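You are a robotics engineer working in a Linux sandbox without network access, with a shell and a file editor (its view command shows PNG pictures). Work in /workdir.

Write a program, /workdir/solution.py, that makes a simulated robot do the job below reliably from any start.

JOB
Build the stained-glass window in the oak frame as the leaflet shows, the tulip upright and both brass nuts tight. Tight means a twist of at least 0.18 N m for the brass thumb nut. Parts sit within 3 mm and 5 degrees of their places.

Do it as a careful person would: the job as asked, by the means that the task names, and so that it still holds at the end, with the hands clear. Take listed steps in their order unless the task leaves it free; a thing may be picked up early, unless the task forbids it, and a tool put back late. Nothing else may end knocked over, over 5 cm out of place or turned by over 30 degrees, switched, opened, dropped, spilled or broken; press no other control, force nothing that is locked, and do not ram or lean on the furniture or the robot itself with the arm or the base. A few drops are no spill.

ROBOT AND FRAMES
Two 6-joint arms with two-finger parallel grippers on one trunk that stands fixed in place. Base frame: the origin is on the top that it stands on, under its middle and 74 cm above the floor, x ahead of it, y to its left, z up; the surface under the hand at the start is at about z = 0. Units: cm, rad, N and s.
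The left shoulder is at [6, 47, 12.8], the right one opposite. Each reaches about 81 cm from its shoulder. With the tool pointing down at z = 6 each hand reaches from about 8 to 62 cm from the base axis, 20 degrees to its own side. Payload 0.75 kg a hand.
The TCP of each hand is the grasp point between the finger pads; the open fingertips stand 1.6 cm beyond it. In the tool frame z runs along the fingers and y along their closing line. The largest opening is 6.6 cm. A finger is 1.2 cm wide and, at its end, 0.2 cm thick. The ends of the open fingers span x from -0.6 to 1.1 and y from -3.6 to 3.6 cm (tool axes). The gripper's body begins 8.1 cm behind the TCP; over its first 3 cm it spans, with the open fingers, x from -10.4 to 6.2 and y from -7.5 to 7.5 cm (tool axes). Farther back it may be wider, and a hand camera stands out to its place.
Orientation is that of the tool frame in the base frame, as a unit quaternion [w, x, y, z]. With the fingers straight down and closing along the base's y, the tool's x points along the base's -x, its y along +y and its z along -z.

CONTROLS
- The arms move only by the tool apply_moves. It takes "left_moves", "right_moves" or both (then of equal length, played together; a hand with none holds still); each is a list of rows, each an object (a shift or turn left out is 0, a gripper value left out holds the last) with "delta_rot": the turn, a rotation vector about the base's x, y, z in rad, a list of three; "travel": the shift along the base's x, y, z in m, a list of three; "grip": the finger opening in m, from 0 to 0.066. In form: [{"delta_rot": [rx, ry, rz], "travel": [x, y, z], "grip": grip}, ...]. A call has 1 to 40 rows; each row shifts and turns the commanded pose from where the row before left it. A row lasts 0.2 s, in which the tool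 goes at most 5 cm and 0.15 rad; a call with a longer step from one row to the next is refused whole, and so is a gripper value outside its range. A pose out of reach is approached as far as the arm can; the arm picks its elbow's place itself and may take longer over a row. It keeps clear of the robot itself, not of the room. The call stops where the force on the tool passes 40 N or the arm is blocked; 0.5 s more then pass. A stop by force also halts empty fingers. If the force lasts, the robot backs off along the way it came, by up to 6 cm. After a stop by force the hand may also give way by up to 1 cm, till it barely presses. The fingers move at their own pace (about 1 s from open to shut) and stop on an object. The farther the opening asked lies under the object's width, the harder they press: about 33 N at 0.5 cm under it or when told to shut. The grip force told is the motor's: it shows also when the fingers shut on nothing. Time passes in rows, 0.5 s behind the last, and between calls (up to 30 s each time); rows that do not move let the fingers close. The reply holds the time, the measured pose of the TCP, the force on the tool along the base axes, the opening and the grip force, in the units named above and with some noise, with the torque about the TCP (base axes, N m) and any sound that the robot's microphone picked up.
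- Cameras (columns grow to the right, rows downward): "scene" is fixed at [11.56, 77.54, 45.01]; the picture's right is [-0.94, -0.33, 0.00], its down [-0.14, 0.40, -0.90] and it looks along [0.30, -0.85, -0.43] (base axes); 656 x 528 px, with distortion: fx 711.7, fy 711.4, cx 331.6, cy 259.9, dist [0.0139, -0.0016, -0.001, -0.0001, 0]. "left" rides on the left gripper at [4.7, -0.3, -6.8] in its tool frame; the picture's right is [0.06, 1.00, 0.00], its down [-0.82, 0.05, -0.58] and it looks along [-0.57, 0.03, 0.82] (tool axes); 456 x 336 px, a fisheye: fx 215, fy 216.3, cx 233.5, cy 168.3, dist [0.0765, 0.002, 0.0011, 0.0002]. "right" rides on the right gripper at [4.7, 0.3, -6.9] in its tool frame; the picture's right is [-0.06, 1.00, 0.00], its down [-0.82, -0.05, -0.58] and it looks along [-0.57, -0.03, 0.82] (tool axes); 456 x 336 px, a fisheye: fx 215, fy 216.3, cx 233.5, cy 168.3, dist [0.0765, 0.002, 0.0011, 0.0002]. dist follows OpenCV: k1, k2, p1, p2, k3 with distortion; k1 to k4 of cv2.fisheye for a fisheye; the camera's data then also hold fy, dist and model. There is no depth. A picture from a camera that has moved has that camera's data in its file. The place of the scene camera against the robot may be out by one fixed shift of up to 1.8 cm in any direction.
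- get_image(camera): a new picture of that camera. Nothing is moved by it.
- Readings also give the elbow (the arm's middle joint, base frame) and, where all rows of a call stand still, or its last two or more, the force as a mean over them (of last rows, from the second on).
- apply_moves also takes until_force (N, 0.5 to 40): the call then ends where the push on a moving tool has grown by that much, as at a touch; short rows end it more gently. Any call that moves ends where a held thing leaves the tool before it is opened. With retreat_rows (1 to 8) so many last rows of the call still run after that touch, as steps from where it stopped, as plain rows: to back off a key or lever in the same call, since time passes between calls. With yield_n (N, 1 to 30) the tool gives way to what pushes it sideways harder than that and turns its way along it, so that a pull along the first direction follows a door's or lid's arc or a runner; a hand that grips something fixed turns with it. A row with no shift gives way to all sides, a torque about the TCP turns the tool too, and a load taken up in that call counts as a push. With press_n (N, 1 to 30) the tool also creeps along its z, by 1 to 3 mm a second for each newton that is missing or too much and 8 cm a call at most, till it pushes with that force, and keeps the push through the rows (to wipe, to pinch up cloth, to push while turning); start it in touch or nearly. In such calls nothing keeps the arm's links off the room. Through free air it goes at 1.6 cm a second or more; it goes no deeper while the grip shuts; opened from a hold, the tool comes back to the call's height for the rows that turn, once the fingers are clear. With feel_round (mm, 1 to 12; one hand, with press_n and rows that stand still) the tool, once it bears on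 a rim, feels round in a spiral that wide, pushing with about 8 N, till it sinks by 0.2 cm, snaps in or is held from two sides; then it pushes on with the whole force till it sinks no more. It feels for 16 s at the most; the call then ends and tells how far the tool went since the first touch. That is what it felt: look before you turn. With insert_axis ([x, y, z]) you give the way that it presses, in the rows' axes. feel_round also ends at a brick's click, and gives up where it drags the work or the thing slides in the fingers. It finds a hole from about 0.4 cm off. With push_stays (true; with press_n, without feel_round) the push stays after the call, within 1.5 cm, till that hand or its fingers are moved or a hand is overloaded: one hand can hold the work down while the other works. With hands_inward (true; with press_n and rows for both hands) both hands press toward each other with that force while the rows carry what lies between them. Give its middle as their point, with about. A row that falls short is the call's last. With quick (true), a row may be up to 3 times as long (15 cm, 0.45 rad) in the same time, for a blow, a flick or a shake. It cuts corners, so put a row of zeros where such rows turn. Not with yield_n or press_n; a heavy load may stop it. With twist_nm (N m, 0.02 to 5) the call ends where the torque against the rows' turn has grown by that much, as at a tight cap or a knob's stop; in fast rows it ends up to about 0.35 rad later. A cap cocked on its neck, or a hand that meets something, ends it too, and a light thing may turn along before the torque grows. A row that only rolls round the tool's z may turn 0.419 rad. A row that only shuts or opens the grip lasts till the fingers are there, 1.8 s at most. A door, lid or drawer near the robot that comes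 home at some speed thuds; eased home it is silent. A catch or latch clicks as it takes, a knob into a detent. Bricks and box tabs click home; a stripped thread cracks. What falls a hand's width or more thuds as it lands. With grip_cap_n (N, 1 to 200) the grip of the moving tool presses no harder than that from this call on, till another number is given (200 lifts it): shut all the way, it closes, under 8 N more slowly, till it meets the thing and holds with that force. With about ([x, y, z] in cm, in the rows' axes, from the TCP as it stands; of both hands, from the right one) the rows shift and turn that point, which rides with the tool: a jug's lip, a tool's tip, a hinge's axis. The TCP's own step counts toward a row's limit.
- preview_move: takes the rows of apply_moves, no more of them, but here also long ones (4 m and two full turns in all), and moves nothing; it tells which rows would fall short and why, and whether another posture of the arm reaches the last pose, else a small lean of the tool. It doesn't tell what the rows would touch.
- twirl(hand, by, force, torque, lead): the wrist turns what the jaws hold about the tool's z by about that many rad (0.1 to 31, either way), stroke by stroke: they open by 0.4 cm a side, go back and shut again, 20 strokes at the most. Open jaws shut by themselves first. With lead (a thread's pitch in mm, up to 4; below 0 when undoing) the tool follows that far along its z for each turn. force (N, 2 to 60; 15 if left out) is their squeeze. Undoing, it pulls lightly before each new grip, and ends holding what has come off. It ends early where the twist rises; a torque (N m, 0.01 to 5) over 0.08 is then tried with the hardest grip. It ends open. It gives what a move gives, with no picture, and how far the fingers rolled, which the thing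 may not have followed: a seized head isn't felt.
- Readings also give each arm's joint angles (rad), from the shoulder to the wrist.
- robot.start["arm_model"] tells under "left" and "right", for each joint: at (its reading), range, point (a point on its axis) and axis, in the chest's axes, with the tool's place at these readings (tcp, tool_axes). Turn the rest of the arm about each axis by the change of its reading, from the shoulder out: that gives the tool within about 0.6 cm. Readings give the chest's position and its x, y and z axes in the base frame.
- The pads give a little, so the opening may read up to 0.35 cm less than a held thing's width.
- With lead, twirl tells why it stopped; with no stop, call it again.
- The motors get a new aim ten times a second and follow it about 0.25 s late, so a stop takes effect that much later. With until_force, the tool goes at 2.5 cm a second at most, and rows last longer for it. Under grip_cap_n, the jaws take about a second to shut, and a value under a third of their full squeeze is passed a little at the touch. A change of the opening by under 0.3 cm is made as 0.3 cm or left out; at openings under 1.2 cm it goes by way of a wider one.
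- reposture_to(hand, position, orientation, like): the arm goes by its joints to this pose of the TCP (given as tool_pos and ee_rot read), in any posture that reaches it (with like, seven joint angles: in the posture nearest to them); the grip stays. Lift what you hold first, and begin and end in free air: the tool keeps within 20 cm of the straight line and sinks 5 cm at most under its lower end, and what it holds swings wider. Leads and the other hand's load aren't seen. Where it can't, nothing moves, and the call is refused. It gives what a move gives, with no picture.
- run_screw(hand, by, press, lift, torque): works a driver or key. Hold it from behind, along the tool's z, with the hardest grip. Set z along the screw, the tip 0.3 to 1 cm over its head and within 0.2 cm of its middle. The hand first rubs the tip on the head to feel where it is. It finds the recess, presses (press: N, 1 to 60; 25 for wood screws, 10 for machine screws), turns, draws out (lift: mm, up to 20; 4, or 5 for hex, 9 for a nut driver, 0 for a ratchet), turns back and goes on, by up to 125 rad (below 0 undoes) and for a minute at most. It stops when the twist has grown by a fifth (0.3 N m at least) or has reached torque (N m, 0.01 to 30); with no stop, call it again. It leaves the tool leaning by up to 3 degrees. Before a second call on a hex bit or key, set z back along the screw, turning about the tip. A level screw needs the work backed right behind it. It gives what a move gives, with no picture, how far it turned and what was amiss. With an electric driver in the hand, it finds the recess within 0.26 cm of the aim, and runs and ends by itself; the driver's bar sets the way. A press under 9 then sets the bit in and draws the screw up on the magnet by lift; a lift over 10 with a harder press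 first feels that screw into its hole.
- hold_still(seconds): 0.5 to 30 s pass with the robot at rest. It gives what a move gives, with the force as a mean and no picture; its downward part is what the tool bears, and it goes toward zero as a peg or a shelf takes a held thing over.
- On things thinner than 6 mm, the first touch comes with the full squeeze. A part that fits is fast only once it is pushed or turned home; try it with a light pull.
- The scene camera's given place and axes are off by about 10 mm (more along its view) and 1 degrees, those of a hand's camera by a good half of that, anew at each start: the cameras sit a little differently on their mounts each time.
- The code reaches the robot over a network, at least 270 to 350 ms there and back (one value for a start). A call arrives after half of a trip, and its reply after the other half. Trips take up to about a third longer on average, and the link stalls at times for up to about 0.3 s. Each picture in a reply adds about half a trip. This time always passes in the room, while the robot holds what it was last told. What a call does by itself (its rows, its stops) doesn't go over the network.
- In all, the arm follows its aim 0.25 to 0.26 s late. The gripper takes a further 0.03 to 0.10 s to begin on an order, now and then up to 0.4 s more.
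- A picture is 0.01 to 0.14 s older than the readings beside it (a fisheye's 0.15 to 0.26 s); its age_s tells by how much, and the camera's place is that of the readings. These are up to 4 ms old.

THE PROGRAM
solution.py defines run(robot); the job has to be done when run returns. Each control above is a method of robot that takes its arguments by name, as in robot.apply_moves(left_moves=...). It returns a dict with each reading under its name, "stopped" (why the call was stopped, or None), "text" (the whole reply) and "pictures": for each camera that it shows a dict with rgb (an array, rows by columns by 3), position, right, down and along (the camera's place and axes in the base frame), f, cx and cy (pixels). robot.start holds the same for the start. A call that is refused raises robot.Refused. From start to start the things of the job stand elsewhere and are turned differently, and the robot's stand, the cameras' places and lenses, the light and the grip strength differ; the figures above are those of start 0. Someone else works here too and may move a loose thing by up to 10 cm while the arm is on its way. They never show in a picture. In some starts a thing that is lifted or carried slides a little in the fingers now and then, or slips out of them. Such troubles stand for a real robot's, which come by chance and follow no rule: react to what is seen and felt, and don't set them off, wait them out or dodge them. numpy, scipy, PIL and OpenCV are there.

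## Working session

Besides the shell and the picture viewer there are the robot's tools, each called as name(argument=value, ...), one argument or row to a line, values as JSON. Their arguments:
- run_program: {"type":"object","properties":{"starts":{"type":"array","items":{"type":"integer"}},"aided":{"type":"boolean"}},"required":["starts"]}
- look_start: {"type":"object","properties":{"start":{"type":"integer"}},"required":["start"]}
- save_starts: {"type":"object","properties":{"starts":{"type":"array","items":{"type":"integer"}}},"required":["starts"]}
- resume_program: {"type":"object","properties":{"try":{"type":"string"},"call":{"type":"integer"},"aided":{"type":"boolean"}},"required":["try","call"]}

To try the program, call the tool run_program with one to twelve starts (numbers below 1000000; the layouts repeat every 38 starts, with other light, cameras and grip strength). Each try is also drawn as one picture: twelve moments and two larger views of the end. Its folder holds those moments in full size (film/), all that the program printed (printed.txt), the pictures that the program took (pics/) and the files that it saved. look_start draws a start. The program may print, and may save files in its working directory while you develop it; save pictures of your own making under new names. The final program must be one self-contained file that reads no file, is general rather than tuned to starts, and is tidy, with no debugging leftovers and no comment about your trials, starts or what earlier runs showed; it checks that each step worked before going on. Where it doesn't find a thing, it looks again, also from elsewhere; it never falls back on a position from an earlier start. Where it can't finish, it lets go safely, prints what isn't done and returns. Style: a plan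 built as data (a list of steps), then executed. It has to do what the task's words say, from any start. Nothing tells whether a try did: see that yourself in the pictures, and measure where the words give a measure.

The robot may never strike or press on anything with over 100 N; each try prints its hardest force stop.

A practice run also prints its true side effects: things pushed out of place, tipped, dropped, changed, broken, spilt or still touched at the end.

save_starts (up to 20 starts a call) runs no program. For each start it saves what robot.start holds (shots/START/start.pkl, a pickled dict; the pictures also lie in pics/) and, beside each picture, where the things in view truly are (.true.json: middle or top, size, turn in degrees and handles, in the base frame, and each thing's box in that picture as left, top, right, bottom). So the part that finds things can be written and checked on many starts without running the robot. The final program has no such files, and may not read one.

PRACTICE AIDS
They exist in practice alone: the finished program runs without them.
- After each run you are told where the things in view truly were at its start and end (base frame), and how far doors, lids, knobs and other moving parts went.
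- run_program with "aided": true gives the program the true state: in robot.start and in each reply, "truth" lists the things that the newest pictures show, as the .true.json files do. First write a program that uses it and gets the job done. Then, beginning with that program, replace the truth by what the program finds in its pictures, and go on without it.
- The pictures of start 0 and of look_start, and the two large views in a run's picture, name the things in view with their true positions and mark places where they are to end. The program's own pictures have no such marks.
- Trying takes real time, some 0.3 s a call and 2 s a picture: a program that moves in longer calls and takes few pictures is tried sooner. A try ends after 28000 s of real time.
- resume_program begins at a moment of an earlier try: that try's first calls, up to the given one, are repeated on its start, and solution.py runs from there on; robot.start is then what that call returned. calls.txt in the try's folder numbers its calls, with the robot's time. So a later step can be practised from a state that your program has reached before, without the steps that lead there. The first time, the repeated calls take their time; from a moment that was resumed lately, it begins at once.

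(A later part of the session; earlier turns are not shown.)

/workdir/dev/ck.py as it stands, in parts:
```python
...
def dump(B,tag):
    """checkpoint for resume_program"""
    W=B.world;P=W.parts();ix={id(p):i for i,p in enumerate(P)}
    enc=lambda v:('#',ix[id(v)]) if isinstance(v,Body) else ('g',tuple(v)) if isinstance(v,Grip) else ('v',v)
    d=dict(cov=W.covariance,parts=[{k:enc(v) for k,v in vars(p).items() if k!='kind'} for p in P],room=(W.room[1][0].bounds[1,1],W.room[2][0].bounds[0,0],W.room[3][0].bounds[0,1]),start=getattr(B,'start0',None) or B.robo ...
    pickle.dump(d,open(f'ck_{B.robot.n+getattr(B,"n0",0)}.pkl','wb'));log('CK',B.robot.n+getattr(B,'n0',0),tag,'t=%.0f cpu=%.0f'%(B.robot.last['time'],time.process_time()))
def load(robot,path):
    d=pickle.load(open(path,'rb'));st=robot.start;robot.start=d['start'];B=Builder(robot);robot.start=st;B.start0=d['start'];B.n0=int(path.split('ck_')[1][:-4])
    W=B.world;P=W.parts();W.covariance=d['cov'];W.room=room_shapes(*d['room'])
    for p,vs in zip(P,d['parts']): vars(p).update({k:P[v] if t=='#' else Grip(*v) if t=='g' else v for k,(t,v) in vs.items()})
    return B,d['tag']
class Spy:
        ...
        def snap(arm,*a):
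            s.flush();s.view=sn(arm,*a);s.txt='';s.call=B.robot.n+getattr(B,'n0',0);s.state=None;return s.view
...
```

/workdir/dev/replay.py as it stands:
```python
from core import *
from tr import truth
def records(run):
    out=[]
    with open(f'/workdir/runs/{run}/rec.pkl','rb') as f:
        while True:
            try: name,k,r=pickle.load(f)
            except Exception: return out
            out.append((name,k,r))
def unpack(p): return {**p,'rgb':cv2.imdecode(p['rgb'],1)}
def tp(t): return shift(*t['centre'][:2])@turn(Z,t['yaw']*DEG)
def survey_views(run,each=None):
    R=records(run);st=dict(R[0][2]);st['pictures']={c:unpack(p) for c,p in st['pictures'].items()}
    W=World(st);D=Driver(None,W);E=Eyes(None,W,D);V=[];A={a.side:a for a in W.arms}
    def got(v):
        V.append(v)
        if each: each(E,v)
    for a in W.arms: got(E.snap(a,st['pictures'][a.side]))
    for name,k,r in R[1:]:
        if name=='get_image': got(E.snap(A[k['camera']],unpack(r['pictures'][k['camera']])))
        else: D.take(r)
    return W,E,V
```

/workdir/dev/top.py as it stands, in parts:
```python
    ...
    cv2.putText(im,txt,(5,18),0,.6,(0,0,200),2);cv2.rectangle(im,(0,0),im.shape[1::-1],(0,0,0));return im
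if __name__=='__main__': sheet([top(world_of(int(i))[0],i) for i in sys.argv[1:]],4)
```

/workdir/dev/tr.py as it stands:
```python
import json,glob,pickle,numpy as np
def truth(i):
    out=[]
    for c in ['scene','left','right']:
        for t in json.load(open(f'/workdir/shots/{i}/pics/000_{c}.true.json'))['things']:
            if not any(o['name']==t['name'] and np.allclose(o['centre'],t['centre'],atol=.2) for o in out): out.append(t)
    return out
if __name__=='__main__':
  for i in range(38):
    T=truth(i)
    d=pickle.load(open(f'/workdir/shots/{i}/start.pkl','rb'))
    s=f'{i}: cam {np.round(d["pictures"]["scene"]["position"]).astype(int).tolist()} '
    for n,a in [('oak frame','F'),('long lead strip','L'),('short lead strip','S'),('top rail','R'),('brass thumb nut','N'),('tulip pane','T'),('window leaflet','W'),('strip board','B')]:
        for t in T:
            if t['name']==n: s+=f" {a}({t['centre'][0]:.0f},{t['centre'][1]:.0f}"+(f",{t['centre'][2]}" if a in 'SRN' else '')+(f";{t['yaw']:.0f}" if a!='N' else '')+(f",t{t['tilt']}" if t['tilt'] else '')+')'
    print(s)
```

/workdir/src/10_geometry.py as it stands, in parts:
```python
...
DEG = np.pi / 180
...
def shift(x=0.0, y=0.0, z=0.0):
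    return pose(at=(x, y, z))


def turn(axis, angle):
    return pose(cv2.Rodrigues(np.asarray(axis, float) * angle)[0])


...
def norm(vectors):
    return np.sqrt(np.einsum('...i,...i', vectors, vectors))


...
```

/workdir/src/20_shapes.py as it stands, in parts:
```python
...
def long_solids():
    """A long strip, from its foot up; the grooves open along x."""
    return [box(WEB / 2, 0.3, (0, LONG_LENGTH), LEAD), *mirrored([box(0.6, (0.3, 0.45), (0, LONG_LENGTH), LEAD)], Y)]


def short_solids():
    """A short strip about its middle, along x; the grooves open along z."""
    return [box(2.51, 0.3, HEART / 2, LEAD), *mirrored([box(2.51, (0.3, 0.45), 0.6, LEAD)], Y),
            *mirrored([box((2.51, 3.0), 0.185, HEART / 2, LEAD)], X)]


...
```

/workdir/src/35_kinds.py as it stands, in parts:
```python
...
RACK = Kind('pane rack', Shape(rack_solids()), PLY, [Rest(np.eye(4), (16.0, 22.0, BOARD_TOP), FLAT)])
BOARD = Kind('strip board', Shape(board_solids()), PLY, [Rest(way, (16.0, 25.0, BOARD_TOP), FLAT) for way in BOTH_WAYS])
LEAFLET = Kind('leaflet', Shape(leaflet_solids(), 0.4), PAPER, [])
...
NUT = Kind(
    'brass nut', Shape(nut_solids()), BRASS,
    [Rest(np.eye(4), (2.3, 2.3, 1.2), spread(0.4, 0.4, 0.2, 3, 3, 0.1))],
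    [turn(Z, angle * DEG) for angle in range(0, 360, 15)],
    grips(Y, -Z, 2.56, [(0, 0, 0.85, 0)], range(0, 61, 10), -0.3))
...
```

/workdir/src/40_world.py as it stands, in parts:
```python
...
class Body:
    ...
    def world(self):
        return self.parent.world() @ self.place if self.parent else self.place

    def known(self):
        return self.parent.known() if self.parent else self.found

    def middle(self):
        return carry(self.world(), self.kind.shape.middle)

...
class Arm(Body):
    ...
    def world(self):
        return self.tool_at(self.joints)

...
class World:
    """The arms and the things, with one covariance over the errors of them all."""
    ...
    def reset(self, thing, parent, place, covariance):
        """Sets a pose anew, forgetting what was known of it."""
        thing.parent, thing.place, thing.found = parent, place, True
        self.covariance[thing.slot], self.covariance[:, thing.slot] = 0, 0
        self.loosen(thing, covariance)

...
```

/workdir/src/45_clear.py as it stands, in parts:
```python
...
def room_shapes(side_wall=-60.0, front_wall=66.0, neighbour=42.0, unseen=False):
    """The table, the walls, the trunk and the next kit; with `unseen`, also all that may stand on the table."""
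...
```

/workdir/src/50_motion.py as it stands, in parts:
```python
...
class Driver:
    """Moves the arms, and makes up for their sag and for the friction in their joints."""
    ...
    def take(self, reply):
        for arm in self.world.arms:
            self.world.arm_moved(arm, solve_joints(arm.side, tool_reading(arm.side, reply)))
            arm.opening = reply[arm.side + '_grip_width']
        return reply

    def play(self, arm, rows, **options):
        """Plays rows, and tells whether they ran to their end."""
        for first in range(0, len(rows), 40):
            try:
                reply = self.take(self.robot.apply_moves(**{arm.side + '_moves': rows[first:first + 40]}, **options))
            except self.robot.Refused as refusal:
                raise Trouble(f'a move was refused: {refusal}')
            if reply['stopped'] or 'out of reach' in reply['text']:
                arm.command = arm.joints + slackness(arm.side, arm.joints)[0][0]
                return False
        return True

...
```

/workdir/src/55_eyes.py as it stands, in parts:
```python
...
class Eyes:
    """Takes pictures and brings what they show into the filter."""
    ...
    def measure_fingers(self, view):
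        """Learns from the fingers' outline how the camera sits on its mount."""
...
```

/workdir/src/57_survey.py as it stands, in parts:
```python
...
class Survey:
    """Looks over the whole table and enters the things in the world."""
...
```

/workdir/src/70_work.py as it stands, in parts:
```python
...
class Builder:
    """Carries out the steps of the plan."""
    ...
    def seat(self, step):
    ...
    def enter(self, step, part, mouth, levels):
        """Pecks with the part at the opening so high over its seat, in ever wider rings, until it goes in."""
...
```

run_program(
  starts=[23,24,26,27,32,33,34,35,36,37],
  aided=true,
)

```text
start 23: the program ran to its end; ended at 82 s after 25 calls; force stops 0; side effects: none; picture: runs/018_start23/film.png
truly, at the start (base frame, cm): oak frame middle [35.9, -1.4, 11.0], turned -89.0 degrees; long lead strip middle [43.1, -23.7, 10.0], turned -91.0 degrees; long lead strip middle [42.9, -29.6, 10.0], turned -91.0 degrees; short lead strip middle [24.6, -14.2, 0.6], turned -32.0 degrees; short lead strip middle [44.9, -5.5, 0.6], turned -133.0 degrees; short lead strip middle [36.1, -41.5, 0.6], turned 78.0 degrees; blue pane middle [44.6, 25.6, 4.6], turned -70.0 degrees; leaf pane middle [33.7, 30.8, 4.6], turned -70.0 degrees; blue pane middle [25.7, 28.0, 4.6], turned -70.0 degrees; amber pane middle [36.6, 22.7, 4.6], turned -70.0 degrees; tulip pane middle [28.6, 19.9, 4.6], turned -70.0 degrees; amber pane middle [41.7, 33.7, 4.6], turned -70.0 degrees; top rail middle [32.6, -34.7, 1.8], turned -1.0 degrees; brass thumb nut middle [18.5, -8.6, 1.5], turned -59.0 degrees; brass thumb nut middle [20.2, -2.8, 1.5], turned 169.0 degrees; strip board middle [32.7, -28.7, 1.9],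 turned -91.0 degrees
truly, at the end (base frame, cm): oak frame middle [35.9, -1.4, 11.0], turned -89.0 degrees; long lead strip middle [43.1, -23.7, 10.0], turned -91.0 degrees; long lead strip middle [42.9, -29.6, 10.0], turned -91.0 degrees; short lead strip middle [24.6, -14.2, 0.6], turned -32.0 degrees; short lead strip middle [44.9, -5.5, 0.6], turned -133.0 degrees; short lead strip middle [36.1, -41.5, 0.6], turned 78.0 degrees; blue pane middle [44.6, 25.6, 4.6], turned -70.0 degrees; leaf pane middle [33.7, 30.8, 4.6], turned -70.0 degrees; blue pane middle [25.7, 28.0, 4.6], turned -70.0 degrees; amber pane middle [36.6, 22.7, 4.6], turned -70.0 degrees; tulip pane middle [28.6, 19.9, 4.6], turned -70.0 degrees; amber pane middle [41.7, 33.7, 4.6], turned -70.0 degrees; top rail middle [32.6, -34.7, 1.8], turned -1.0 degrees; brass thumb nut middle [18.5, -8.6, 1.5], turned -59.0 degrees; brass thumb nut middle [20.2, -2.8, 1.5], turned 169.0 degrees; strip board middle [32.7, -28.7, 1.9], turned -91.0 degrees

start 24: the program ran to its end; ended at 93 s after 27 calls; force stops 0; side effects: none; picture: runs/018_start24/film.png
truly, at the start (base frame, cm): oak frame middle [34.0, 1.3, 11.0], turned 143.0 degrees; long lead strip middle [43.7, -21.8, 10.0], turned -90.0 degrees; long lead strip middle [43.7, -27.7, 10.0], turned -90.0 degrees; short lead strip middle [24.6, -20.6, 1.4], turned -54.0 degrees; short lead strip middle [52.9, -13.8, 0.6], turned -161.0 degrees; short lead strip middle [16.9, -26.2, 0.6], turned 70.0 degrees; blue pane middle [31.4, 20.7, 4.6], turned -103.0 degrees; leaf pane middle [25.0, 31.0, 4.6], turned -103.0 degrees; blue pane middle [16.8, 32.9, 4.6], turned -103.0 degrees; amber pane middle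 [23.1, 22.6, 4.6], turned -103.0 degrees; tulip pane middle [14.8, 24.5, 4.6], turned -103.0 degrees; amber pane middle [33.3, 29.1, 4.6], turned -103.0 degrees; top rail middle [43.7, -38.6, 1.0], turned 174.0 degrees; brass thumb nut middle [40.1, -33.0, 2.3], turned 129.0 degrees; brass thumb nut middle [28.8, -32.5, 2.3], turned -168.0 degrees; strip board middle [33.5, -27.0, 1.9], turned -90.0 degrees
truly, at the end (base frame, cm): oak frame middle [34.0, 1.3, 11.0], turned 143.0 degrees; long lead strip middle [43.7, -21.8, 10.0], turned -90.0 degrees; long lead strip middle [43.7, -27.7, 10.0], turned -90.0 degrees; short lead strip middle [24.6, -20.6, 1.4], turned -54.0 degrees; short lead strip middle [52.9, -13.8, 0.6], turned -161.0 degrees; short lead strip middle [16.9, -26.2, 0.6], turned 70.0 degrees; blue pane middle [31.4, 20.7, 4.6], turned -103.0 degrees; leaf pane middle [25.0, 31.0, 4.6], turned -103.0 degrees; blue pane middle [16.8, 32.9, 4.6], turned -103.0 degrees; amber pane middle [23.1, 22.6, 4.6], turned -103.0 degrees; tulip pane middle [14.8, 24.5, 4.6], turned -103.0 degrees; amber pane middle [33.3, 29.1, 4.6], turned -103.0 degrees; top rail middle [43.7, -38.6, 1.0], turned 174.0 degrees; brass thumb nut middle [40.1, -33.0, 2.3], turned 129.0 degrees; brass thumb nut middle [28.8, -32.5, 2.3], turned -168.0 degrees; strip board middle [33.5, -27.0, 1.9], turned -90.0 degrees

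start 26: the program ran to its end; ended at 77 s after 25 calls; force stops 0; side effects: none; picture: runs/018_start26/film.png
truly, at the start (base frame, cm): oak frame middle [37.4, 0.3, 11.0], turned -82.0 degrees; long lead strip middle [49.0, -24.2, 10.0], turned -80.0 degrees; long lead strip middle [50.0, -30.1, 10.0], turned -80.0 degrees; short lead strip middle [23.5, -3.1, 0.6], turned -105.0 degrees; short lead strip middle [14.3, -5.5, 0.6], turned -71.0 degrees; short lead strip middle [25.6, -30.1, 0.5], turned -79.0 degrees; blue pane middle [44.7, 28.3, 4.6], turned -63.0 degrees; leaf pane middle [33.2, 32.1, 4.6], turned -63.0 degrees; blue pane middle [25.6, 28.2, 4.6], turned -63.0 degrees; amber pane middle [37.1, 24.4, 4.6], turned -63.0 degrees; tulip pane middle [29.5, 20.6, 4.6], turned -63.0 degrees; amber pane middle [40.8, 35.9, 4.6], turned -63.0 degrees; top rail middle [37.0, -43.2, 1.4], turned 170.0 degrees; brass thumb nut middle [51.7, -1.6, 1.5], turned -88.0 degrees; brass thumb nut middle [54.3, -7.0, 1.5], turned 118.0 degrees; pane rack middle [35.1, 28.2, 1.0], turned -63.0 degrees
truly, at the end (base frame, cm): oak frame middle [37.4, 0.3, 11.0], turned -82.0 degrees; long lead strip middle [49.0, -24.2, 10.0], turned -80.0 degrees; long lead strip middle [50.0, -30.1, 10.0], turned -80.0 degrees; short lead strip middle [23.5, -3.1, 0.6], turned -105.0 degrees; short lead strip middle [14.3, -5.5, 0.6], turned -71.0 degrees; short lead strip middle [25.6, -30.1, 0.5], turned -79.0 degrees; blue pane middle [44.7, 28.3, 4.6], turned -63.0 degrees; leaf pane middle [33.2, 32.1, 4.6], turned -63.0 degrees; blue pane middle [25.6, 28.2, 4.6], turned -63.0 degrees; amber pane middle [37.1, 24.4, 4.6], turned -63.0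 degrees; tulip pane middle [29.5, 20.6, 4.6], turned -63.0 degrees; amber pane middle [40.8, 35.9, 4.6], turned -63.0 degrees; top rail middle [37.0, -43.2, 1.4], turned 170.0 degrees; brass thumb nut middle [51.7, -1.6, 1.5], turned -88.0 degrees; brass thumb nut middle [54.3, -7.0, 1.5], turned 118.0 degrees; strip board middle [39.8, -31.1, 1.9], turned -80.0 degrees

start 27: the program ran to its end; ended at 83 s after 26 calls; force stops 0; side effects: none; picture: runs/018_start27/film.png
truly, at the start (base frame, cm): oak frame middle [33.9, 0.4, 11.0], turned -166.0 degrees; long lead strip middle [43.6, -20.5, 10.0], turned -87.0 degrees; long lead strip middle [43.9, -26.4, 10.0], turned -87.0 degrees; short lead strip middle [14.2, 1.9, 0.6], turned -138.0 degrees; short lead strip middle [24.7, -27.2, 1.4], turned 45.0 degrees; short lead strip middle [33.2, -13.2, 0.6], turned -151.0 degrees; blue pane middle [44.4, 17.0, 4.6], turned -102.0 degrees; leaf pane middle [37.9, 27.2, 4.6], turned -102.0 degrees; blue pane middle [29.6, 29.0, 4.6], turned -102.0 degrees; amber pane middle [36.1, 18.8, 4.6], turned -102.0 degrees; tulip pane middle [27.8, 20.6, 4.6], turned -102.0 degrees; amber pane middle [46.2, 25.4, 4.6], turned -102.0 degrees; top rail middle [43.5, -39.3, 1.0], turned -170.0 degrees; brass thumb nut middle [6.9, -13.7, 1.5], turned -43.0 degrees; brass thumb nut middle [54.0, -4.5, 1.5], turned -47.0 degrees; pane rack middle [37.0, 23.0, 1.0], turned -102.0 degrees
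truly, at the end (base frame, cm): oak frame middle [33.9, 0.4, 11.0], turned -166.0 degrees; long lead strip middle [43.6, -20.5, 10.0], turned -87.0 degrees; long lead strip middle [43.9, -26.4, 10.0], turned -87.0 degrees; short lead strip middle [14.2, 1.9, 0.6], turned -138.0 degrees; short lead strip middle [24.7, -27.2, 1.4], turned 45.0 degrees; short lead strip middle [33.2, -13.2, 0.6], turned -151.0 degrees; blue pane middle [44.4, 17.0, 4.6], turned -102.0 degrees; leaf pane middle [37.9, 27.2, 4.6], turned -102.0 degrees; blue pane middle [29.6, 29.0, 4.6], turned -102.0 degrees; amber pane middle [36.1, 18.8, 4.6], turned -102.0 degrees; tulip pane middle [27.8, 20.6, 4.6], turned -102.0 degrees; amber pane middle [46.2, 25.4, 4.6], turned -102.0 degrees; top rail middle [43.5, -39.3, 1.0], turned -170.0 degrees; brass thumb nut middle [6.9, -13.7, 1.5], turned -43.0 degrees; brass thumb nut middle [54.0, -4.5, 1.5], turned -47.0 degrees; strip board middle [33.6, -26.3, 1.9], turned -87.0 degrees

start 32: the program ran to its end; ended at 95 s after 26 calls; force stops 0; side effects: none; picture: runs/018_start32/film.png
truly, at the start (base frame, cm): oak frame middle [41.4, -12.5, 11.0], turned -179.0 degrees; long lead strip middle [38.7, -26.0, 10.0], turned -94.0 degrees; long lead strip middle [38.3, -31.8, 10.0], turned -94.0 degrees; short lead strip middle [17.4, -1.5, 0.6], turned -157.0 degrees; short lead strip middle [12.2, -17.8, 0.6], turned -31.0 degrees; short lead strip middle [10.3, -30.1, 0.6], turned 162.0 degrees; blue pane middle [32.0, 14.4, 4.6], turned -88.0 degrees; leaf pane middle [23.2, 22.6, 4.6], turned -88.0 degrees; blue pane middle [14.7, 22.3, 4.6], turned -88.0 degrees; amber pane middle [23.5, 14.0,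 4.6], turned -88.0 degrees; tulip pane middle [15.0, 13.7, 4.6], turned -88.0 degrees; amber pane middle [31.7, 23.0, 4.6], turned -88.0 degrees; top rail middle [38.0, -41.7, 1.5], turned -29.0 degrees; brass thumb nut middle [2.3, -13.7, 1.5], turned -163.0 degrees; brass thumb nut middle [45.5, -28.5, 1.5], turned -85.0 degrees; pane rack middle [23.4, 18.3, 1.0], turned -88.0 degrees
truly, at the end (base frame, cm): oak frame middle [41.4, -12.5, 11.0], turned -179.0 degrees; long lead strip middle [38.7, -26.0, 10.0], turned -94.0 degrees; long lead strip middle [38.3, -31.8, 10.0], turned -94.0 degrees; short lead strip middle [17.4, -1.5, 0.6], turned -157.0 degrees; short lead strip middle [12.2, -17.8, 0.6], turned -31.0 degrees; short lead strip middle [10.3, -30.1, 0.6], turned 162.0 degrees; blue pane middle [32.0, 14.4, 4.6], turned -88.0 degrees; leaf pane middle [23.2, 22.6, 4.6], turned -88.0 degrees; blue pane middle [14.7, 22.3, 4.6], turned -88.0 degrees; amber pane middle [23.5, 14.0, 4.6], turned -88.0 degrees; tulip pane middle [15.0, 13.7, 4.6], turned -88.0 degrees; amber pane middle [31.7, 23.0, 4.6], turned -88.0 degrees; top rail middle [38.0, -41.7, 1.5], turned -29.0 degrees; brass thumb nut middle [2.3, -13.7, 1.5], turned -163.0 degrees; brass thumb nut middle [45.5, -28.5, 1.5], turned -85.0 degrees; strip board middle [28.1, -30.5, 1.9], turned -94.0 degrees

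start 33: the program ran to its end; ended at 92 s after 28 calls; force stops 0; side effects: none; picture: runs/018_start33/film.png
truly, at the start (base frame, cm): oak frame middle [28.9, -3.8, 11.0], turned -157.0 degrees; long lead strip middle [38.7, -21.8, 10.0], turned -90.0 degrees; long lead strip middle [38.7, -27.7, 10.0], turned -90.0 degrees; short lead strip middle [29.5, -18.4, 0.6], turned 2.0 degrees; short lead strip middle [45.0, -24.1, 0.6], turned 100.0 degrees; short lead strip middle [31.5, -39.2, 0.6], turned -79.0 degrees; blue pane middle [27.4, 23.0, 4.6], turned -68.0 degrees; leaf pane middle [16.3, 27.7, 4.6], turned -68.0 degrees; blue pane middle [8.4, 24.4, 4.6], turned -68.0 degrees; amber pane middle [19.6, 19.7, 4.6], turned -68.0 degrees; tulip pane middle [11.7, 16.5, 4.6], turned -68.0 degrees; amber pane middle [24.1, 30.9, 4.6], turned -68.0 degrees; top rail middle [31.2, -32.3, 1.8], turned 180.0 degrees; brass thumb nut middle [48.5, -11.5, 1.5], turned 10.0 degrees; brass thumb nut middle [47.6, -34.1, 1.5], turned 122.0 degrees; strip board middle [28.5, -27.0, 1.9], turned -90.0 degrees
truly, at the end (base frame, cm): oak frame middle [28.9, -3.8, 11.0], turned -157.0 degrees; long lead strip middle [38.7, -21.8, 10.0], turned -90.0 degrees; long lead strip middle [38.7, -27.7, 10.0], turned -90.0 degrees; short lead strip middle [29.5, -18.4, 0.6], turned 2.0 degrees; short lead strip middle [45.0, -24.1, 0.6], turned 100.0 degrees; short lead strip middle [31.5, -39.2, 0.6], turned -79.0 degrees; blue pane middle [27.4, 23.0, 4.6], turned -68.0 degrees; leaf pane middle [16.3, 27.7, 4.6], turned -68.0 degrees; blue pane middle [8.4, 24.4, 4.6], turned -68.0 degrees; amber pane middle [19.6, 19.7, 4.6], turned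 -68.0 degrees; tulip pane middle [11.7, 16.5, 4.6], turned -68.0 degrees; amber pane middle [24.1, 30.9, 4.6], turned -68.0 degrees; top rail middle [31.2, -32.3, 1.8], turned 180.0 degrees; brass thumb nut middle [48.5, -11.5, 1.5], turned 10.0 degrees; brass thumb nut middle [47.6, -34.1, 1.5], turned 122.0 degrees; strip board middle [28.5, -27.0, 1.9], turned -90.0 degrees

start 34: the program ran to its end; ended at 87 s after 26 calls; force stops 0; side effects: none; picture: runs/018_start34/film.png
truly, at the start (base frame, cm): oak frame middle [35.2, -1.6, 11.0], turned -92.0 degrees; long lead strip middle [44.5, -21.2, 10.0], turned -90.0 degrees; long lead strip middle [44.5, -27.1, 10.0], turned -90.0 degrees; short lead strip middle [53.3, -5.8, 0.6], turned -125.0 degrees; short lead strip middle [25.1, -2.8, 0.6], turned -178.0 degrees; short lead strip middle [33.6, -37.8, 0.6], turned -162.0 degrees; blue pane middle [40.3, 20.6, 4.6], turned -117.0 degrees; leaf pane middle [36.6, 32.1, 4.6], turned -117.0 degrees; blue pane middle [29.0, 35.9, 4.6], turned -117.0 degrees; amber pane middle [32.7, 24.4, 4.6], turned -117.0 degrees; tulip pane middle [25.1, 28.2, 4.6], turned -117.0 degrees; amber pane middle [44.1, 28.2, 4.6], turned -117.0 degrees; top rail middle [29.4, -28.0, 1.8], turned -174.0 degrees; brass thumb nut middle [35.0, -22.2, 2.3], turned 83.0 degrees; brass thumb nut middle [44.4, -5.3, 1.5], turned 151.0 degrees; strip board middle [34.2, -26.4, 1.9], turned -90.0 degrees
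truly, at the end (base frame, cm): oak frame middle [35.2, -1.6, 11.0], turned -92.0 degrees; long lead strip middle [44.5, -21.2, 10.0], turned -90.0 degrees; long lead strip middle [44.5, -27.1, 10.0], turned -90.0 degrees; short lead strip middle [53.3, -5.8, 0.6], turned -125.0 degrees; short lead strip middle [25.1, -2.8, 0.6], turned -178.0 degrees; short lead strip middle [33.6, -37.8, 0.6], turned -162.0 degrees; blue pane middle [40.3, 20.6, 4.6], turned -117.0 degrees; leaf pane middle [36.6, 32.1, 4.6], turned -117.0 degrees; blue pane middle [29.0, 35.9, 4.6], turned -117.0 degrees; amber pane middle [32.7, 24.4, 4.6], turned -117.0 degrees; tulip pane middle [25.1, 28.2, 4.6], turned -117.0 degrees; amber pane middle [44.1, 28.2, 4.6], turned -117.0 degrees; top rail middle [29.4, -28.0, 1.8], turned -174.0 degrees; brass thumb nut middle [35.0, -22.2, 2.3], turned 83.0 degrees; brass thumb nut middle [44.4, -5.3, 1.5], turned 151.0 degrees; strip board middle [34.2, -26.4, 1.9], turned -90.0 degrees

start 35: the program ran to its end; ended at 85 s after 26 calls; force stops 0; side effects: none; picture: runs/018_start35/film.png
truly, at the start (base frame, cm): oak frame middle [31.3, -2.1, 11.0], turned 3.0 degrees; long lead strip middle [43.7, -21.8, 10.0], turned -90.0 degrees; long lead strip middle [43.7, -27.7, 10.0], turned -90.0 degrees; short lead strip middle [50.7, -22.9, 0.6], turned -177.0 degrees; short lead strip middle [17.8, -29.4, 0.6], turned -103.0 degrees; short lead strip middle [40.6, -39.9, 0.6], turned -1.0 degrees; blue pane middle [41.8, 22.9, 4.6], turned -61.0 degrees; leaf pane middle [30.2, 26.3, 4.6], turned -61.0 degrees; blue pane middle [22.7, 22.2, 4.6], turned -61.0 degrees; amber pane middle [34.3, 18.8, 4.6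], turned -61.0 degrees; tulip pane middle [26.9, 14.7, 4.6], turned -61.0 degrees; amber pane middle [37.6, 30.4, 4.6], turned -61.0 degrees; top rail middle [30.3, -26.3, 1.8], turned 82.0 degrees; brass thumb nut middle [55.9, -12.5, 1.5], turned 166.0 degrees; brass thumb nut middle [48.4, -36.6, 1.5], turned -30.0 degrees; pane rack middle [32.2, 22.5, 1.0], turned -61.0 degrees
truly, at the end (base frame, cm): oak frame middle [31.3, -2.1, 11.0], turned 3.0 degrees; long lead strip middle [43.7, -21.8, 10.0], turned -90.0 degrees; long lead strip middle [43.7, -27.7, 10.0], turned -90.0 degrees; short lead strip middle [50.7, -22.9, 0.6], turned -177.0 degrees; short lead strip middle [17.8, -29.4, 0.6], turned -103.0 degrees; short lead strip middle [40.6, -39.9, 0.6], turned -1.0 degrees; blue pane middle [41.8, 22.9, 4.6], turned -61.0 degrees; leaf pane middle [30.2, 26.3, 4.6], turned -61.0 degrees; blue pane middle [22.7, 22.2, 4.6], turned -61.0 degrees; amber pane middle [34.3, 18.8, 4.6], turned -61.0 degrees; tulip pane middle [26.9, 14.7, 4.6], turned -61.0 degrees; amber pane middle [37.6, 30.4, 4.6], turned -61.0 degrees; top rail middle [30.3, -26.3, 1.8], turned 82.0 degrees; brass thumb nut middle [55.9, -12.5, 1.5], turned 166.0 degrees; brass thumb nut middle [48.4, -36.6, 1.5], turned -30.0 degrees; strip board middle [33.5, -27.0, 1.9], turned -90.0 degrees

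start 36: the program ran to its end; ended at 86 s after 26 calls; force stops 0; side effects: none; picture: runs/018_start36/film.png
truly, at the start (base frame, cm): oak frame middle [24.0, -3.6, 11.0], turned -17.0 degrees; long lead strip middle [46.6, -27.4, 10.0], turned -85.0 degrees; long lead strip middle [47.1, -33.3, 10.0], turned -85.0 degrees; short lead strip middle [20.7, -19.8, 0.6], turned 60.0 degrees; short lead strip middle [37.3, -39.7, 1.4], turned 103.0 degrees; short lead strip middle [27.9, -37.9, 1.4], turned -105.0 degrees; blue pane middle [37.7, 13.3, 4.6], turned -108.0 degrees; leaf pane middle [32.3, 24.1, 4.6], turned -108.0 degrees; blue pane middle [24.2, 26.7, 4.6], turned -108.0 degrees; amber pane middle [29.6, 15.9, 4.6], turned -108.0 degrees; tulip pane middle [21.5, 18.5, 4.6], turned -108.0 degrees; amber pane middle [40.3, 21.4, 4.6], turned -108.0 degrees; top rail middle [53.5, -37.6, 1.5], turned -174.0 degrees; brass thumb nut middle [35.0, -49.2, 1.5], turned 17.0 degrees; brass thumb nut middle [47.0, -15.4, 1.5], turned 78.0 degrees; pane rack middle [30.9, 20.0, 1.0], turned -108.0 degrees
truly, at the end (base frame, cm): oak frame middle [24.0, -3.6, 11.0], turned -17.0 degrees; long lead strip middle [46.6, -27.4, 10.0], turned -85.0 degrees; long lead strip middle [47.1, -33.3, 10.0], turned -85.0 degrees; short lead strip middle [20.7, -19.8, 0.6], turned 60.0 degrees; short lead strip middle [37.3, -39.7, 1.4], turned 103.0 degrees; short lead strip middle [27.9, -37.9, 1.4], turned -105.0 degrees; blue pane middle [37.7, 13.3, 4.6], turned -108.0 degrees; leaf pane middle [32.3, 24.1, 4.6], turned -108.0 degrees; blue pane middle [24.2, 26.7, 4.6], turned -108.0 degrees; amber pane middle [29.6, 15.9, 4.6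], turned -108.0 degrees; tulip pane middle [21.5, 18.5, 4.6], turned -108.0 degrees; amber pane middle [40.3, 21.4, 4.6], turned -108.0 degrees; top rail middle [53.5, -37.6, 1.5], turned -174.0 degrees; brass thumb nut middle [35.0, -49.2, 1.5], turned 17.0 degrees; brass thumb nut middle [47.0, -15.4, 1.5], turned 78.0 degrees; strip board middle [36.8, -33.4, 1.9], turned -85.0 degrees

start 37: the program ran to its end; ended at 92 s after 26 calls; force stops 0; side effects: none; picture: runs/018_start37/film.png
truly, at the start (base frame, cm): oak frame middle [13.1, 0.0, 11.0], turned -80.0 degrees; long lead strip middle [41.9, -25.1, 10.0], turned -67.0 degrees; long lead strip middle [44.2, -30.5, 10.0], turned -67.0 degrees; short lead strip middle [28.1, -43.4, 1.4], turned 31.0 degrees; short lead strip middle [45.3, -18.2, 0.6], turned -179.0 degrees; short lead strip middle [22.8, -27.4, 0.8], turned 134.0 degrees; blue pane middle [42.1, 14.1, 4.6], turned -110.0 degrees; leaf pane middle [37.0, 25.1, 4.6], turned -110.0 degrees; blue pane middle [29.1, 28.0, 4.6], turned -110.0 degrees; amber pane middle [34.1, 17.0, 4.6], turned -110.0 degrees; tulip pane middle [26.1, 19.9, 4.6], turned -110.0 degrees; amber pane middle [45.0, 22.1, 4.6], turned -110.0 degrees; top rail middle [36.8, -11.8, 1.0], turned -178.0 degrees; brass thumb nut middle [23.2, -18.7, 1.5], turned -6.0 degrees; brass thumb nut middle [26.0, -39.0, 2.3], turned 135.0 degrees; pane rack middle [35.6, 21.0, 1.0], turned -110.0 degrees
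truly, at the end (base frame, cm): oak frame middle [13.1, 0.0, 11.0], turned -80.0 degrees; long lead strip middle [41.9, -25.1, 10.0], turned -67.0 degrees; long lead strip middle [44.2, -30.5, 10.0], turned -67.0 degrees; short lead strip middle [28.1, -43.4, 1.4], turned 31.0 degrees; short lead strip middle [45.3, -18.2, 0.6], turned -179.0 degrees; short lead strip middle [22.8, -27.4, 0.8], turned 134.0 degrees; blue pane middle [42.1, 14.1, 4.6], turned -110.0 degrees; leaf pane middle [37.0, 25.1, 4.6], turned -110.0 degrees; blue pane middle [29.1, 28.0, 4.6], turned -110.0 degrees; amber pane middle [34.1, 17.0, 4.6], turned -110.0 degrees; tulip pane middle [26.1, 19.9, 4.6], turned -110.0 degrees; amber pane middle [45.0, 22.1, 4.6], turned -110.0 degrees; top rail middle [36.8, -11.8, 1.0], turned -178.0 degrees; brass thumb nut middle [23.2, -18.7, 1.5], turned -6.0 degrees; brass thumb nut middle [26.0, -39.0, 2.3], turned 135.0 degrees; strip board middle [34.5, -33.9, 1.9], turned -67.0 degrees
```

```bash
cd /workdir
cat runs/017_start*/log.txt | grep rss | tr '\n' ' '
mkdir -p dev/worlds; cat > dev/surv.py <<'E'
"""replays the recorded survey of a layout, compares with the truth, saves leaflet + room"""
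from replay import *
RUNS={}
for d in sorted(glob.glob('/workdir/runs/01[01478]_start*')): RUNS.setdefault(int(d.split('start')[1])%38,d.split('/')[-1])
def recorded(i):
    R=records(RUNS[i]);out=[R[0]]
    for n,k,r in R[1:]:
        if n=='apply_moves' and any('grip' in row for h in('left','right') for row in k.get(h+'_moves',[])) and len(out)>20: break
        out.append((n,k,r))
    return out
def all_truth(i,R):
    T=[]
    for t in [t for _,_,r in R for t in r.get('truth') or []]+truth(i):
        if not any(o['name']==t['name'] and np.allclose(o['centre'],t['centre'],atol=.3) for o in T): T.append(t)
    return T
def replayed(i):
    R=recorded(i);st=dict(R[0][2]);st['pictures']={c:unpack(p) for c,p in st['pictures'].items()}
    W=World(st);D=Driver(None,W);E=Eyes(None,W,D);S=Survey(W,D,E);A={a.side:a for a in W.arms};V=[E.snap(a,st['pictures'][a.side]) for a in W.arms]
    for name,k,r in R[1:]:
        if name=='get_image': V.append(E.snap(A[k['camera']],unpack(r['pictures'][k['camera']])))
        elif name=='apply_moves': D.take(r)
    for a in W.arms:
        for v in [v for v in V[2:] if v.arm is a][:3]: E.measure_fingers(v)
    return W,E,S,V,all_truth(i,R)
def errors(W,T):
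    s=''
    for th in W.things:
        n={'brass nut':'nut','short strip':'short','long strip':'long'}.get(th.name,th.name);c=[t for t in T if n in t['name']]
        if th.kind in(RACK,BOARD,LEAFLET): continue
        if not th.known(): s+=f' {n}:MISSING';continue
        if not c: s+=f' {n}:?';continue
        t=min(c,key=lambda t:norm(th.middle()-t['centre']));e=th.middle()-t['centre'];P=th.world();y=(np.arctan2(P[1,0],P[0,0])/DEG-t['yaw']+90)%180-90
        tilt=np.arccos(abs(P[2,2]))/DEG
        if norm(e)>1.2 or (th.kind is not NUT and abs(y)>6) or abs(tilt-t['tilt'])>15: s+=f' {n}@({t["centre"][0]:.0f},{t["centre"][1]:.0f}):{np.round(e,1)} y{y:.0f} t{tilt:.0f}/{t["tilt"]}'
    return s
if __name__=='__main__':
  for i in map(int,sys.argv[1:]):
    t0=time.process_time();W,E,S,V,T=replayed(i);ok=S.enter(V);L=S.leaflet.world()
    room=(W.room[1][0].bounds[1,1],W.room[2][0].bounds[0,0],W.room[3][0].bounds[0,1])
    pickle.dump(dict(leaflet=L if S.leaflet.found else None,room=room,truth=T,offsets=[a.offsets for a in W.arms]),open(f'/workdir/dev/worlds/{i}.pkl','wb'))
    print(i,ok,'%.0fs'%(time.process_time()-t0),'W(%.0f,%.0f;%.0f)'%(*L[:2,3],np.arctan2(L[1,0],L[0,0])/DEG),[(np.round(t['centre'][:2]),t['yaw']) for t in T if 'leaflet' in t['name']] or '',np.round(room),errors(W,T),flush=True)
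E
cd dev; (python3 surv.py $(seq 0 18) > ../tmp/a.txt 2>&1 &) ; python3 surv.py $(seq 19 37) > ../tmp/b.txt 2>&1; sleep 15; cat ../tmp/a.txt ../tmp/b.txt
```

```text
rss 222 rss 221 rss 220 rss 223 rss 220 rss 225 rss 223 rss 225 rss 222 rss 219 0 True 12s W(57,18;-88) [(array([57., 18.]), -88.0)] [-59.  72.  49.]  short@(19,-16):[-0.3  0.1 -0.2] y-0 t89/0
1 True 12s W(57,18;-84)  [-60.  72.  48.]  top rail@(25,-37):[-0.6 -0.6 -0.9] y-0 t2/4
2 True 13s W(61,27;-90)  [-59.  72.  46.]  short@(15,-8):[ 0.1 -0.  -0. ] y0 t88/0 short@(34,-19):[ 0.3  0.  -0.1] y0 t83/0
3 True 13s W(56,22;-89) [(array([56., 21.]), -90.0)] [-64.  68.  40.]  short@(9,-13):[ 0.5  0.  -0. ] y1 t90/0
4 True 12s W(57,30;-91)  [-64.  71.  43.]  short@(34,-33):[-0.5 -0.3 -0.1] y-0 t83/0
5 True 11s W(57,29;-91) [(array([57., 29.]), -90.0)] [-60.  72.  46.]  short@(50,-1):[-0.3 -0.4 -0.1] y0 t89/0
6 True 11s W(60,25;-92) [(array([59., 25.]), -92.0)] [-59.  72.  46.]  short@(22,-15):[ 0.3 -0.1 -0.2] y1 t90/0
7 True 11s W(58,29;-88)  [-60.  72.  46.]  short@(44,-14):[-0.  -0.5 -0.2] y-2 t85/0
8 True 11s W(61,29;-90)  [-58.  72.  48.] 
9 True 12s W(59,15;-96) [(array([58., 14.]), -96.0)] [-69.  72.  35.]  short@(48,-40):[ 0.8  0.1 -0.1] y0 t88/0
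10 True 11s W(61,18;-91) [(array([60., 17.]), -92.0)] [-64.  72.  45.]  short@(18,-4):[ 0.3 -0.1 -0. ] y-1 t82/0 short@(15,-16):[ 0.1 -0.1  0. ] y4 t19/0 short@(21,5):[ 0.1 -0.1 -0. ] y-0 t88/0
11 True 12s W(59,27;-89) [(array([59., 26.]), -90.0)] [-64.  72.  44.]  short@(32,-44):[ 1.   0.2 -0.2] y1 t86/0 short@(37,-31):[0.7 0.3 0. ] y-1 t78/0
12 True 11s W(56,16;-89) [(array([56., 16.]), -90.0)] [-70.  67.  34.] 
13 True 13s W(57,26;-92) [(array([56., 25.]), -92.0)] [-59.  72.  48.]  short@(38,-17):[ 1.1 -0.1 -0.4] y-1 t88/0 short@(18,-21):[0.9 0.1 0. ] y0 t83/0
14 True 11s W(61,5;-92)  [-79.  72.  26.]  short@(30,-59):[-0.5 -0.2 -0.1] y-1 t83/0 short@(54,-29):[-0.2 -0.4 -0.2] y1 t86/0
15 True 11s W(58,24;-94) [(array([58., 19.]), -94.0)] [-59.  72.  48.] 
16 True 11s W(52,26;-86) [(array([53., 24.]), -87.0)] [-64.  67.  35.]  short@(13,-32):[ 0.4  0.  -0.2] y-1 t85/0 short@(33,-36):[ 0.4  0.1 -0.2] y1 t80/0
17 True 11s W(56,18;-93) [(array([55., 16.]), -93.0)] [-60.  72.  50.]  short@(25,-30):[ -9.4 -16.2  -1. ] y-61 t89/18
18 True 11s W(59,21;-89) [(array([59., 21.]), -88.0)] [-60.  72.  48.]  short@(25,-14):[-0.5 -0.1 -0.2] y-0 t87/0
19 True 13s W(52,30;-94) [(array([52., 29.]), -94.0)] [-64.  67.  38.]  short@(13,-28):[ 0.  -0.1 -0.1] y0 t88/0
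20 True 12s W(57,30;-89) [(array([57., 29.]), -89.0)] [-60.  72.  46.]  short@(20,-25):[ 0.3 -0.2 -0.2] y-0 t90/0 short@(46,-13):[ 0.3 -0.2 -0.3] y-1 t88/0 short@(22,-16):[ 0.3 -0.1 -0.1] y-1 t86/0
21 True 12s W(61,21;-91)  [-64.  72.  44.]  short@(16,2):[ 0.2  0.2 -0.2] y5 t87/0 short@(44,-12):[ 0.1  0.1 -0.1] y1 t80/0
22 True 13s W(60,27;-86)  [-59.  72.  40.]  short@(17,-25):[ 0.5  0.  -0.2] y3 t83/0 short@(25,-12):[ 0.3  0.  -0.1] y-0 t89/0
23 True 12s W(61,25;-89)  [-60.  72.  47.]  short@(25,-14):[ 0.3 -0.2 -0.1] y1 t86/0 short@(36,-42):[ 0.3 -0.2 -0.3] y3 t88/0
24 True 12s W(60,24;-89) [(array([61., 24.]), -88.0)] [-59.  72.  47.]  short@(17,-26):[-0.2  0.1 -0.1] y0 t90/0
25 True 12s W(57,35;-89)  [-59.  72.  47.]  short@(51,-20):[ 0.2  0.2 -0.1] y0 t85/0
26 True 11s W(61,29;-89)  [-60.  72.  48.]  short@(14,-6):[ 0.2  0.  -0.2] y-0 t84/0
27 True 11s W(61,27;-90)  [-59.  72.  43.]  short@(33,-13):[-0.2 -0.  -0.3] y1 t85/0
28 True 11s W(53,18;-86) [(array([54., 17.]), -86.0)] [-64.  67.  45.]  short@(17,-39):[ 0.1 -0.1 -0.2] y1 t84/0 short@(32,-26):[-5.2  8.1 -0.1] y-26 t88/90
29 True 11s W(51,17;-106) [(array([51., 16.]), -105.0)] [-64.  68.  44.]  short@(28,-30):[ 0.5  0.  -0.2] y0 t83/0 short@(47,-37):[ 0.5  0.2 -0. ] y-1 t86/0
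30 True 11s W(59,23;-92) [(array([58., 22.]), -93.0)] [-59.  72.  48.]  short@(18,-7):[ 0.1  0.1 -0.2] y-1 t80/0
31 True 11s W(58,30;-93)  [-60.  72.  39.]  short@(44,3):[ 0.1 -0.1 -0.1] y2 t81/0
32 True 11s W(53,27;-86) [(array([52., 26.]), -86.0)] [-64.  67.  38.]  short@(10,-30):[ 0.2 -0.2 -0.2] y-0 t79/0
33 True 12s W(53,35;-93) [(array([54., 34.]), -93.0)] [-59.  66.  44.]  short@(45,-24):[-0.1  0.1 -0.1] y1 t89/0 short@(30,-18):[-0.1 -0.1 -0.1] y1 t88/0
34 True 11s W(60,29;-91)  [-60.  72.  48.] 
35 True 11s W(60,33;-93)  [-60.  72.  43.]  short@(18,-29):[ 0.7 -0.3 -0.1] y1 t86/0
36 True 14s W(0,0;0) [(array([56., 16.]), -90.0)] [-71.  69. -15.]  oak frame@(24,-4):[ 1.8 -0.5 -0. ] y-2 t0/0 amber pane@(30,16):[ 15.3 -54.4   0. ] y21 t0/0 blue pane@(38,13):[ -1.3 -52.2   0. ] y21 t0/0 blue pane@(38,13):[ -9.8 -52.5   0. ] y21 t0/0 amber pane@(30,16):[ 14.9 -45.8   0. ] y21 t0/0 tulip pane@(22,18):[ 14.5 -48.8   0. ] y21 t0/0 leaf pane@(32,24):[ -4.8 -54.8   0. ] y21 t0/0 long@(47,-27):[ 1.  -1.5  0.8] y-3 t0/0 long@(47,-33):[ 0.8 -1.5  0.8] y-3 t0/0 top rail@(54,-38):[ 0.5 -1.7  0.1] y-2 t4/4 nut@(47,-15):[ 1.5 -1.5  0. ] y42 t1/0 short@(37,-40):[18.3 -1.5 -0.9] y85 t89/0 short@(28,-38):[-19.7   0.6  -0.9] y-79 t84/0 short@(37,-40):[16.  -1.7 -0.9] y79 t89/0
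37 True 11s W(61,15;-88) [(array([61., 13.]), -89.0)] [-64.  72.  42.]  short@(23,-27):[ 0.   0.2 -0.1] y0 t83/6
```

```bash
cd /workdir/dev && cat > lay2.py <<'E'
"""a world built from the truth of a layout, for planner tests"""
from core import *
def tpose(t,dz=0): return shift(*t['centre'])@turn(Z,t['yaw']*DEG)@shift(z=dz)
def world_of(i):
    st=pickle.load(open(f'/workdir/shots/{i}/start.pkl','rb'));W=World(st);d=pickle.load(open(f'/workdir/dev/worlds/{i}.pkl','rb'));T=d['truth'];S=Survey(W,None,None);g=lambda n:[t for t in T if t['name']==n];C=np.zeros((6,6))
    W.reset(S.frame,None,tpose(g('oak frame')[0],-11),C)
    t=g('tulip pane')[0];W.reset(S.rack,None,tpose(t,-4.6)@shift(-4.3,8.5) if not g('pane rack') else tpose(g('pane rack')[0],-1),C)
    for p in S.panes: p.name=min([t for t in T if t['name'].endswith('pane')],key=lambda t:norm(p.middle()-t['centre']))['name']
    W.reset(S.board,None,tpose(g('strip board')[0],-1.9),C)
    W.reset(S.leaflet,None,tpose(g('window leaflet')[0],-13.3) if g('window leaflet') else d['leaflet'],C)
    W.room=room_shapes(*((-60,72) if i==36 else d['room'][:2]),S.rack.middle()[1]+20)
    for ts,n in zip(S.loose,('top rail','brass thumb nut','short lead strip')):
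        for th,t in zip(ts,g(n)):
            P=tpose(t)
            if t['tilt']>19: P=P@turn(X,t['tilt']*DEG)
            W.reset(th,None,P@shift(z={'top rail':-.45,'brass thumb nut':-1.5}.get(n,0)),C)
    return W,S
def seat_of(step,frame): return Builder.seat(namedtuple('B','frame')(frame),step)
E
(python3 lay3.py $(seq 0 18) > ../tmp/a.txt 2>&1 &) ; python3 lay3.py $(seq 19 37) > ../tmp/b.txt 2>&1; sleep 25; cat ../tmp/a.txt ../tmp/b.txt
```

```text
0 F(37,-0;88) 5S:h
1 F(34,-1;90) 4B:h 5S:h
2 F(37,1;121) 
3 F(24,-5;82) 7S:NOPICK(9,-13,0.6)
4 F(33,-3;89) 7S:NOPICK(18,-24,0.5)
5 F(37,-3;86) 4B:h 7S:NOPICK(50,-1,0.6)
6 F(28,-3;19) 2B:NOHAND l>r(19,31) 3L:h 4B:h 8A:h 9T:h 10A:h
7 F(26,-1;170) 2B:NOHAND l>r(22,31) 8A:h
8 F(29,1;59) 7S:NOPICK(18,-20,0.6)
9 F(43,-17;169) 4B:h 9T:h
10 F(32,-7;91) 4B:h
11 F(34,0;175) 
12 F(20,-5;10) 3L:NOHAND l>r(32,18) 4B:h 8A:NOHAND lr>r(41,18)
13 F(34,-6;6) 2B:h 3L:h 4B:h 7S:h 8A:h 9T:h 10A:h
14 F(14,-20;43) 8A:NOHAND lr>r(44,7)
15 F(39,-2;84) 5S:h 6S:NOPICK(52,-10,0.6) 7S:NOPICK(14,-11,0.6)
16 F(39,-7;1) 2B:h 4B:h 7S:NOPICK(14,-9,0.6) 8A:h 9T:h
17 F(35,-3;87) 
18 F(29,6;17) 7S:h 11T:h
19 F(43,-13;15) 4B:h 7S:NOPICK(10,-11,0.6) 8A:h 13B:NOHAND l>lr(47,3)
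20 F(35,-3;89) 
21 F(19,-9;178) 2B:h 3L:h 4B:h 7S:h 8A:h 9T:h 10A:h 11T:NOPICK(50,-39,1.0)
22 F(32,2;7) 
23 F(36,-1;91) 5S:h 7S:NOPICK(45,-6,0.6)
24 F(34,1;143) 5S:h 6S:h 7S:h 11T:h
25 F(51,-4;6) 2B:NOSEAT 3L:h 4B:h 5S:NOSEAT 8A:NOSEAT 12B:NOHAND lr>r(49,8)
26 F(37,0;98) 7S:NOPICK(26,-30,0.5) 11T:h
27 F(34,0;14) 2B:h 3L:h 4B:h 8A:h 9T:h 10A:h
28 F(26,-4;97) 6S:NOPICK(17,-39,0.6) 7S:NOPICK(32,-26,0.5)
29 F(20,-4;62) 4B:NOHAND l>lr(13,27)
30 F(33,1;82) 7S:h
31 F(24,-6;177) 3L:h 4B:NOHAND l>r(12,22) 7S:h 8A:h 9T:NOHAND l>r(13,14)
32 F(41,-12;1) 4B:h 7S:NOHAND r>r(10,-30) 8A:h 9T:h
33 F(29,-4;23) 2B:h 3L:h 4B:NOHAND l>r(8,25) 7S:NOPICK(30,-18,0.6) 8A:h 9T:NOHAND l>r(12,17) 10A:h
34 F(35,-2;88) 
35 F(31,-2;3) 2B:NOHAND l>r(23,22) 3L:h 4B:h 8A:h
36 F(24,-4;163) 2B:h 3L:h 8A:h 9T:h
37 F(13,0;100) 2B:NOSEAT 3L:h 5S:NOSEAT 8A:NOSEAT 9T:h 11T:NOHAND r>r(37,-12)
```

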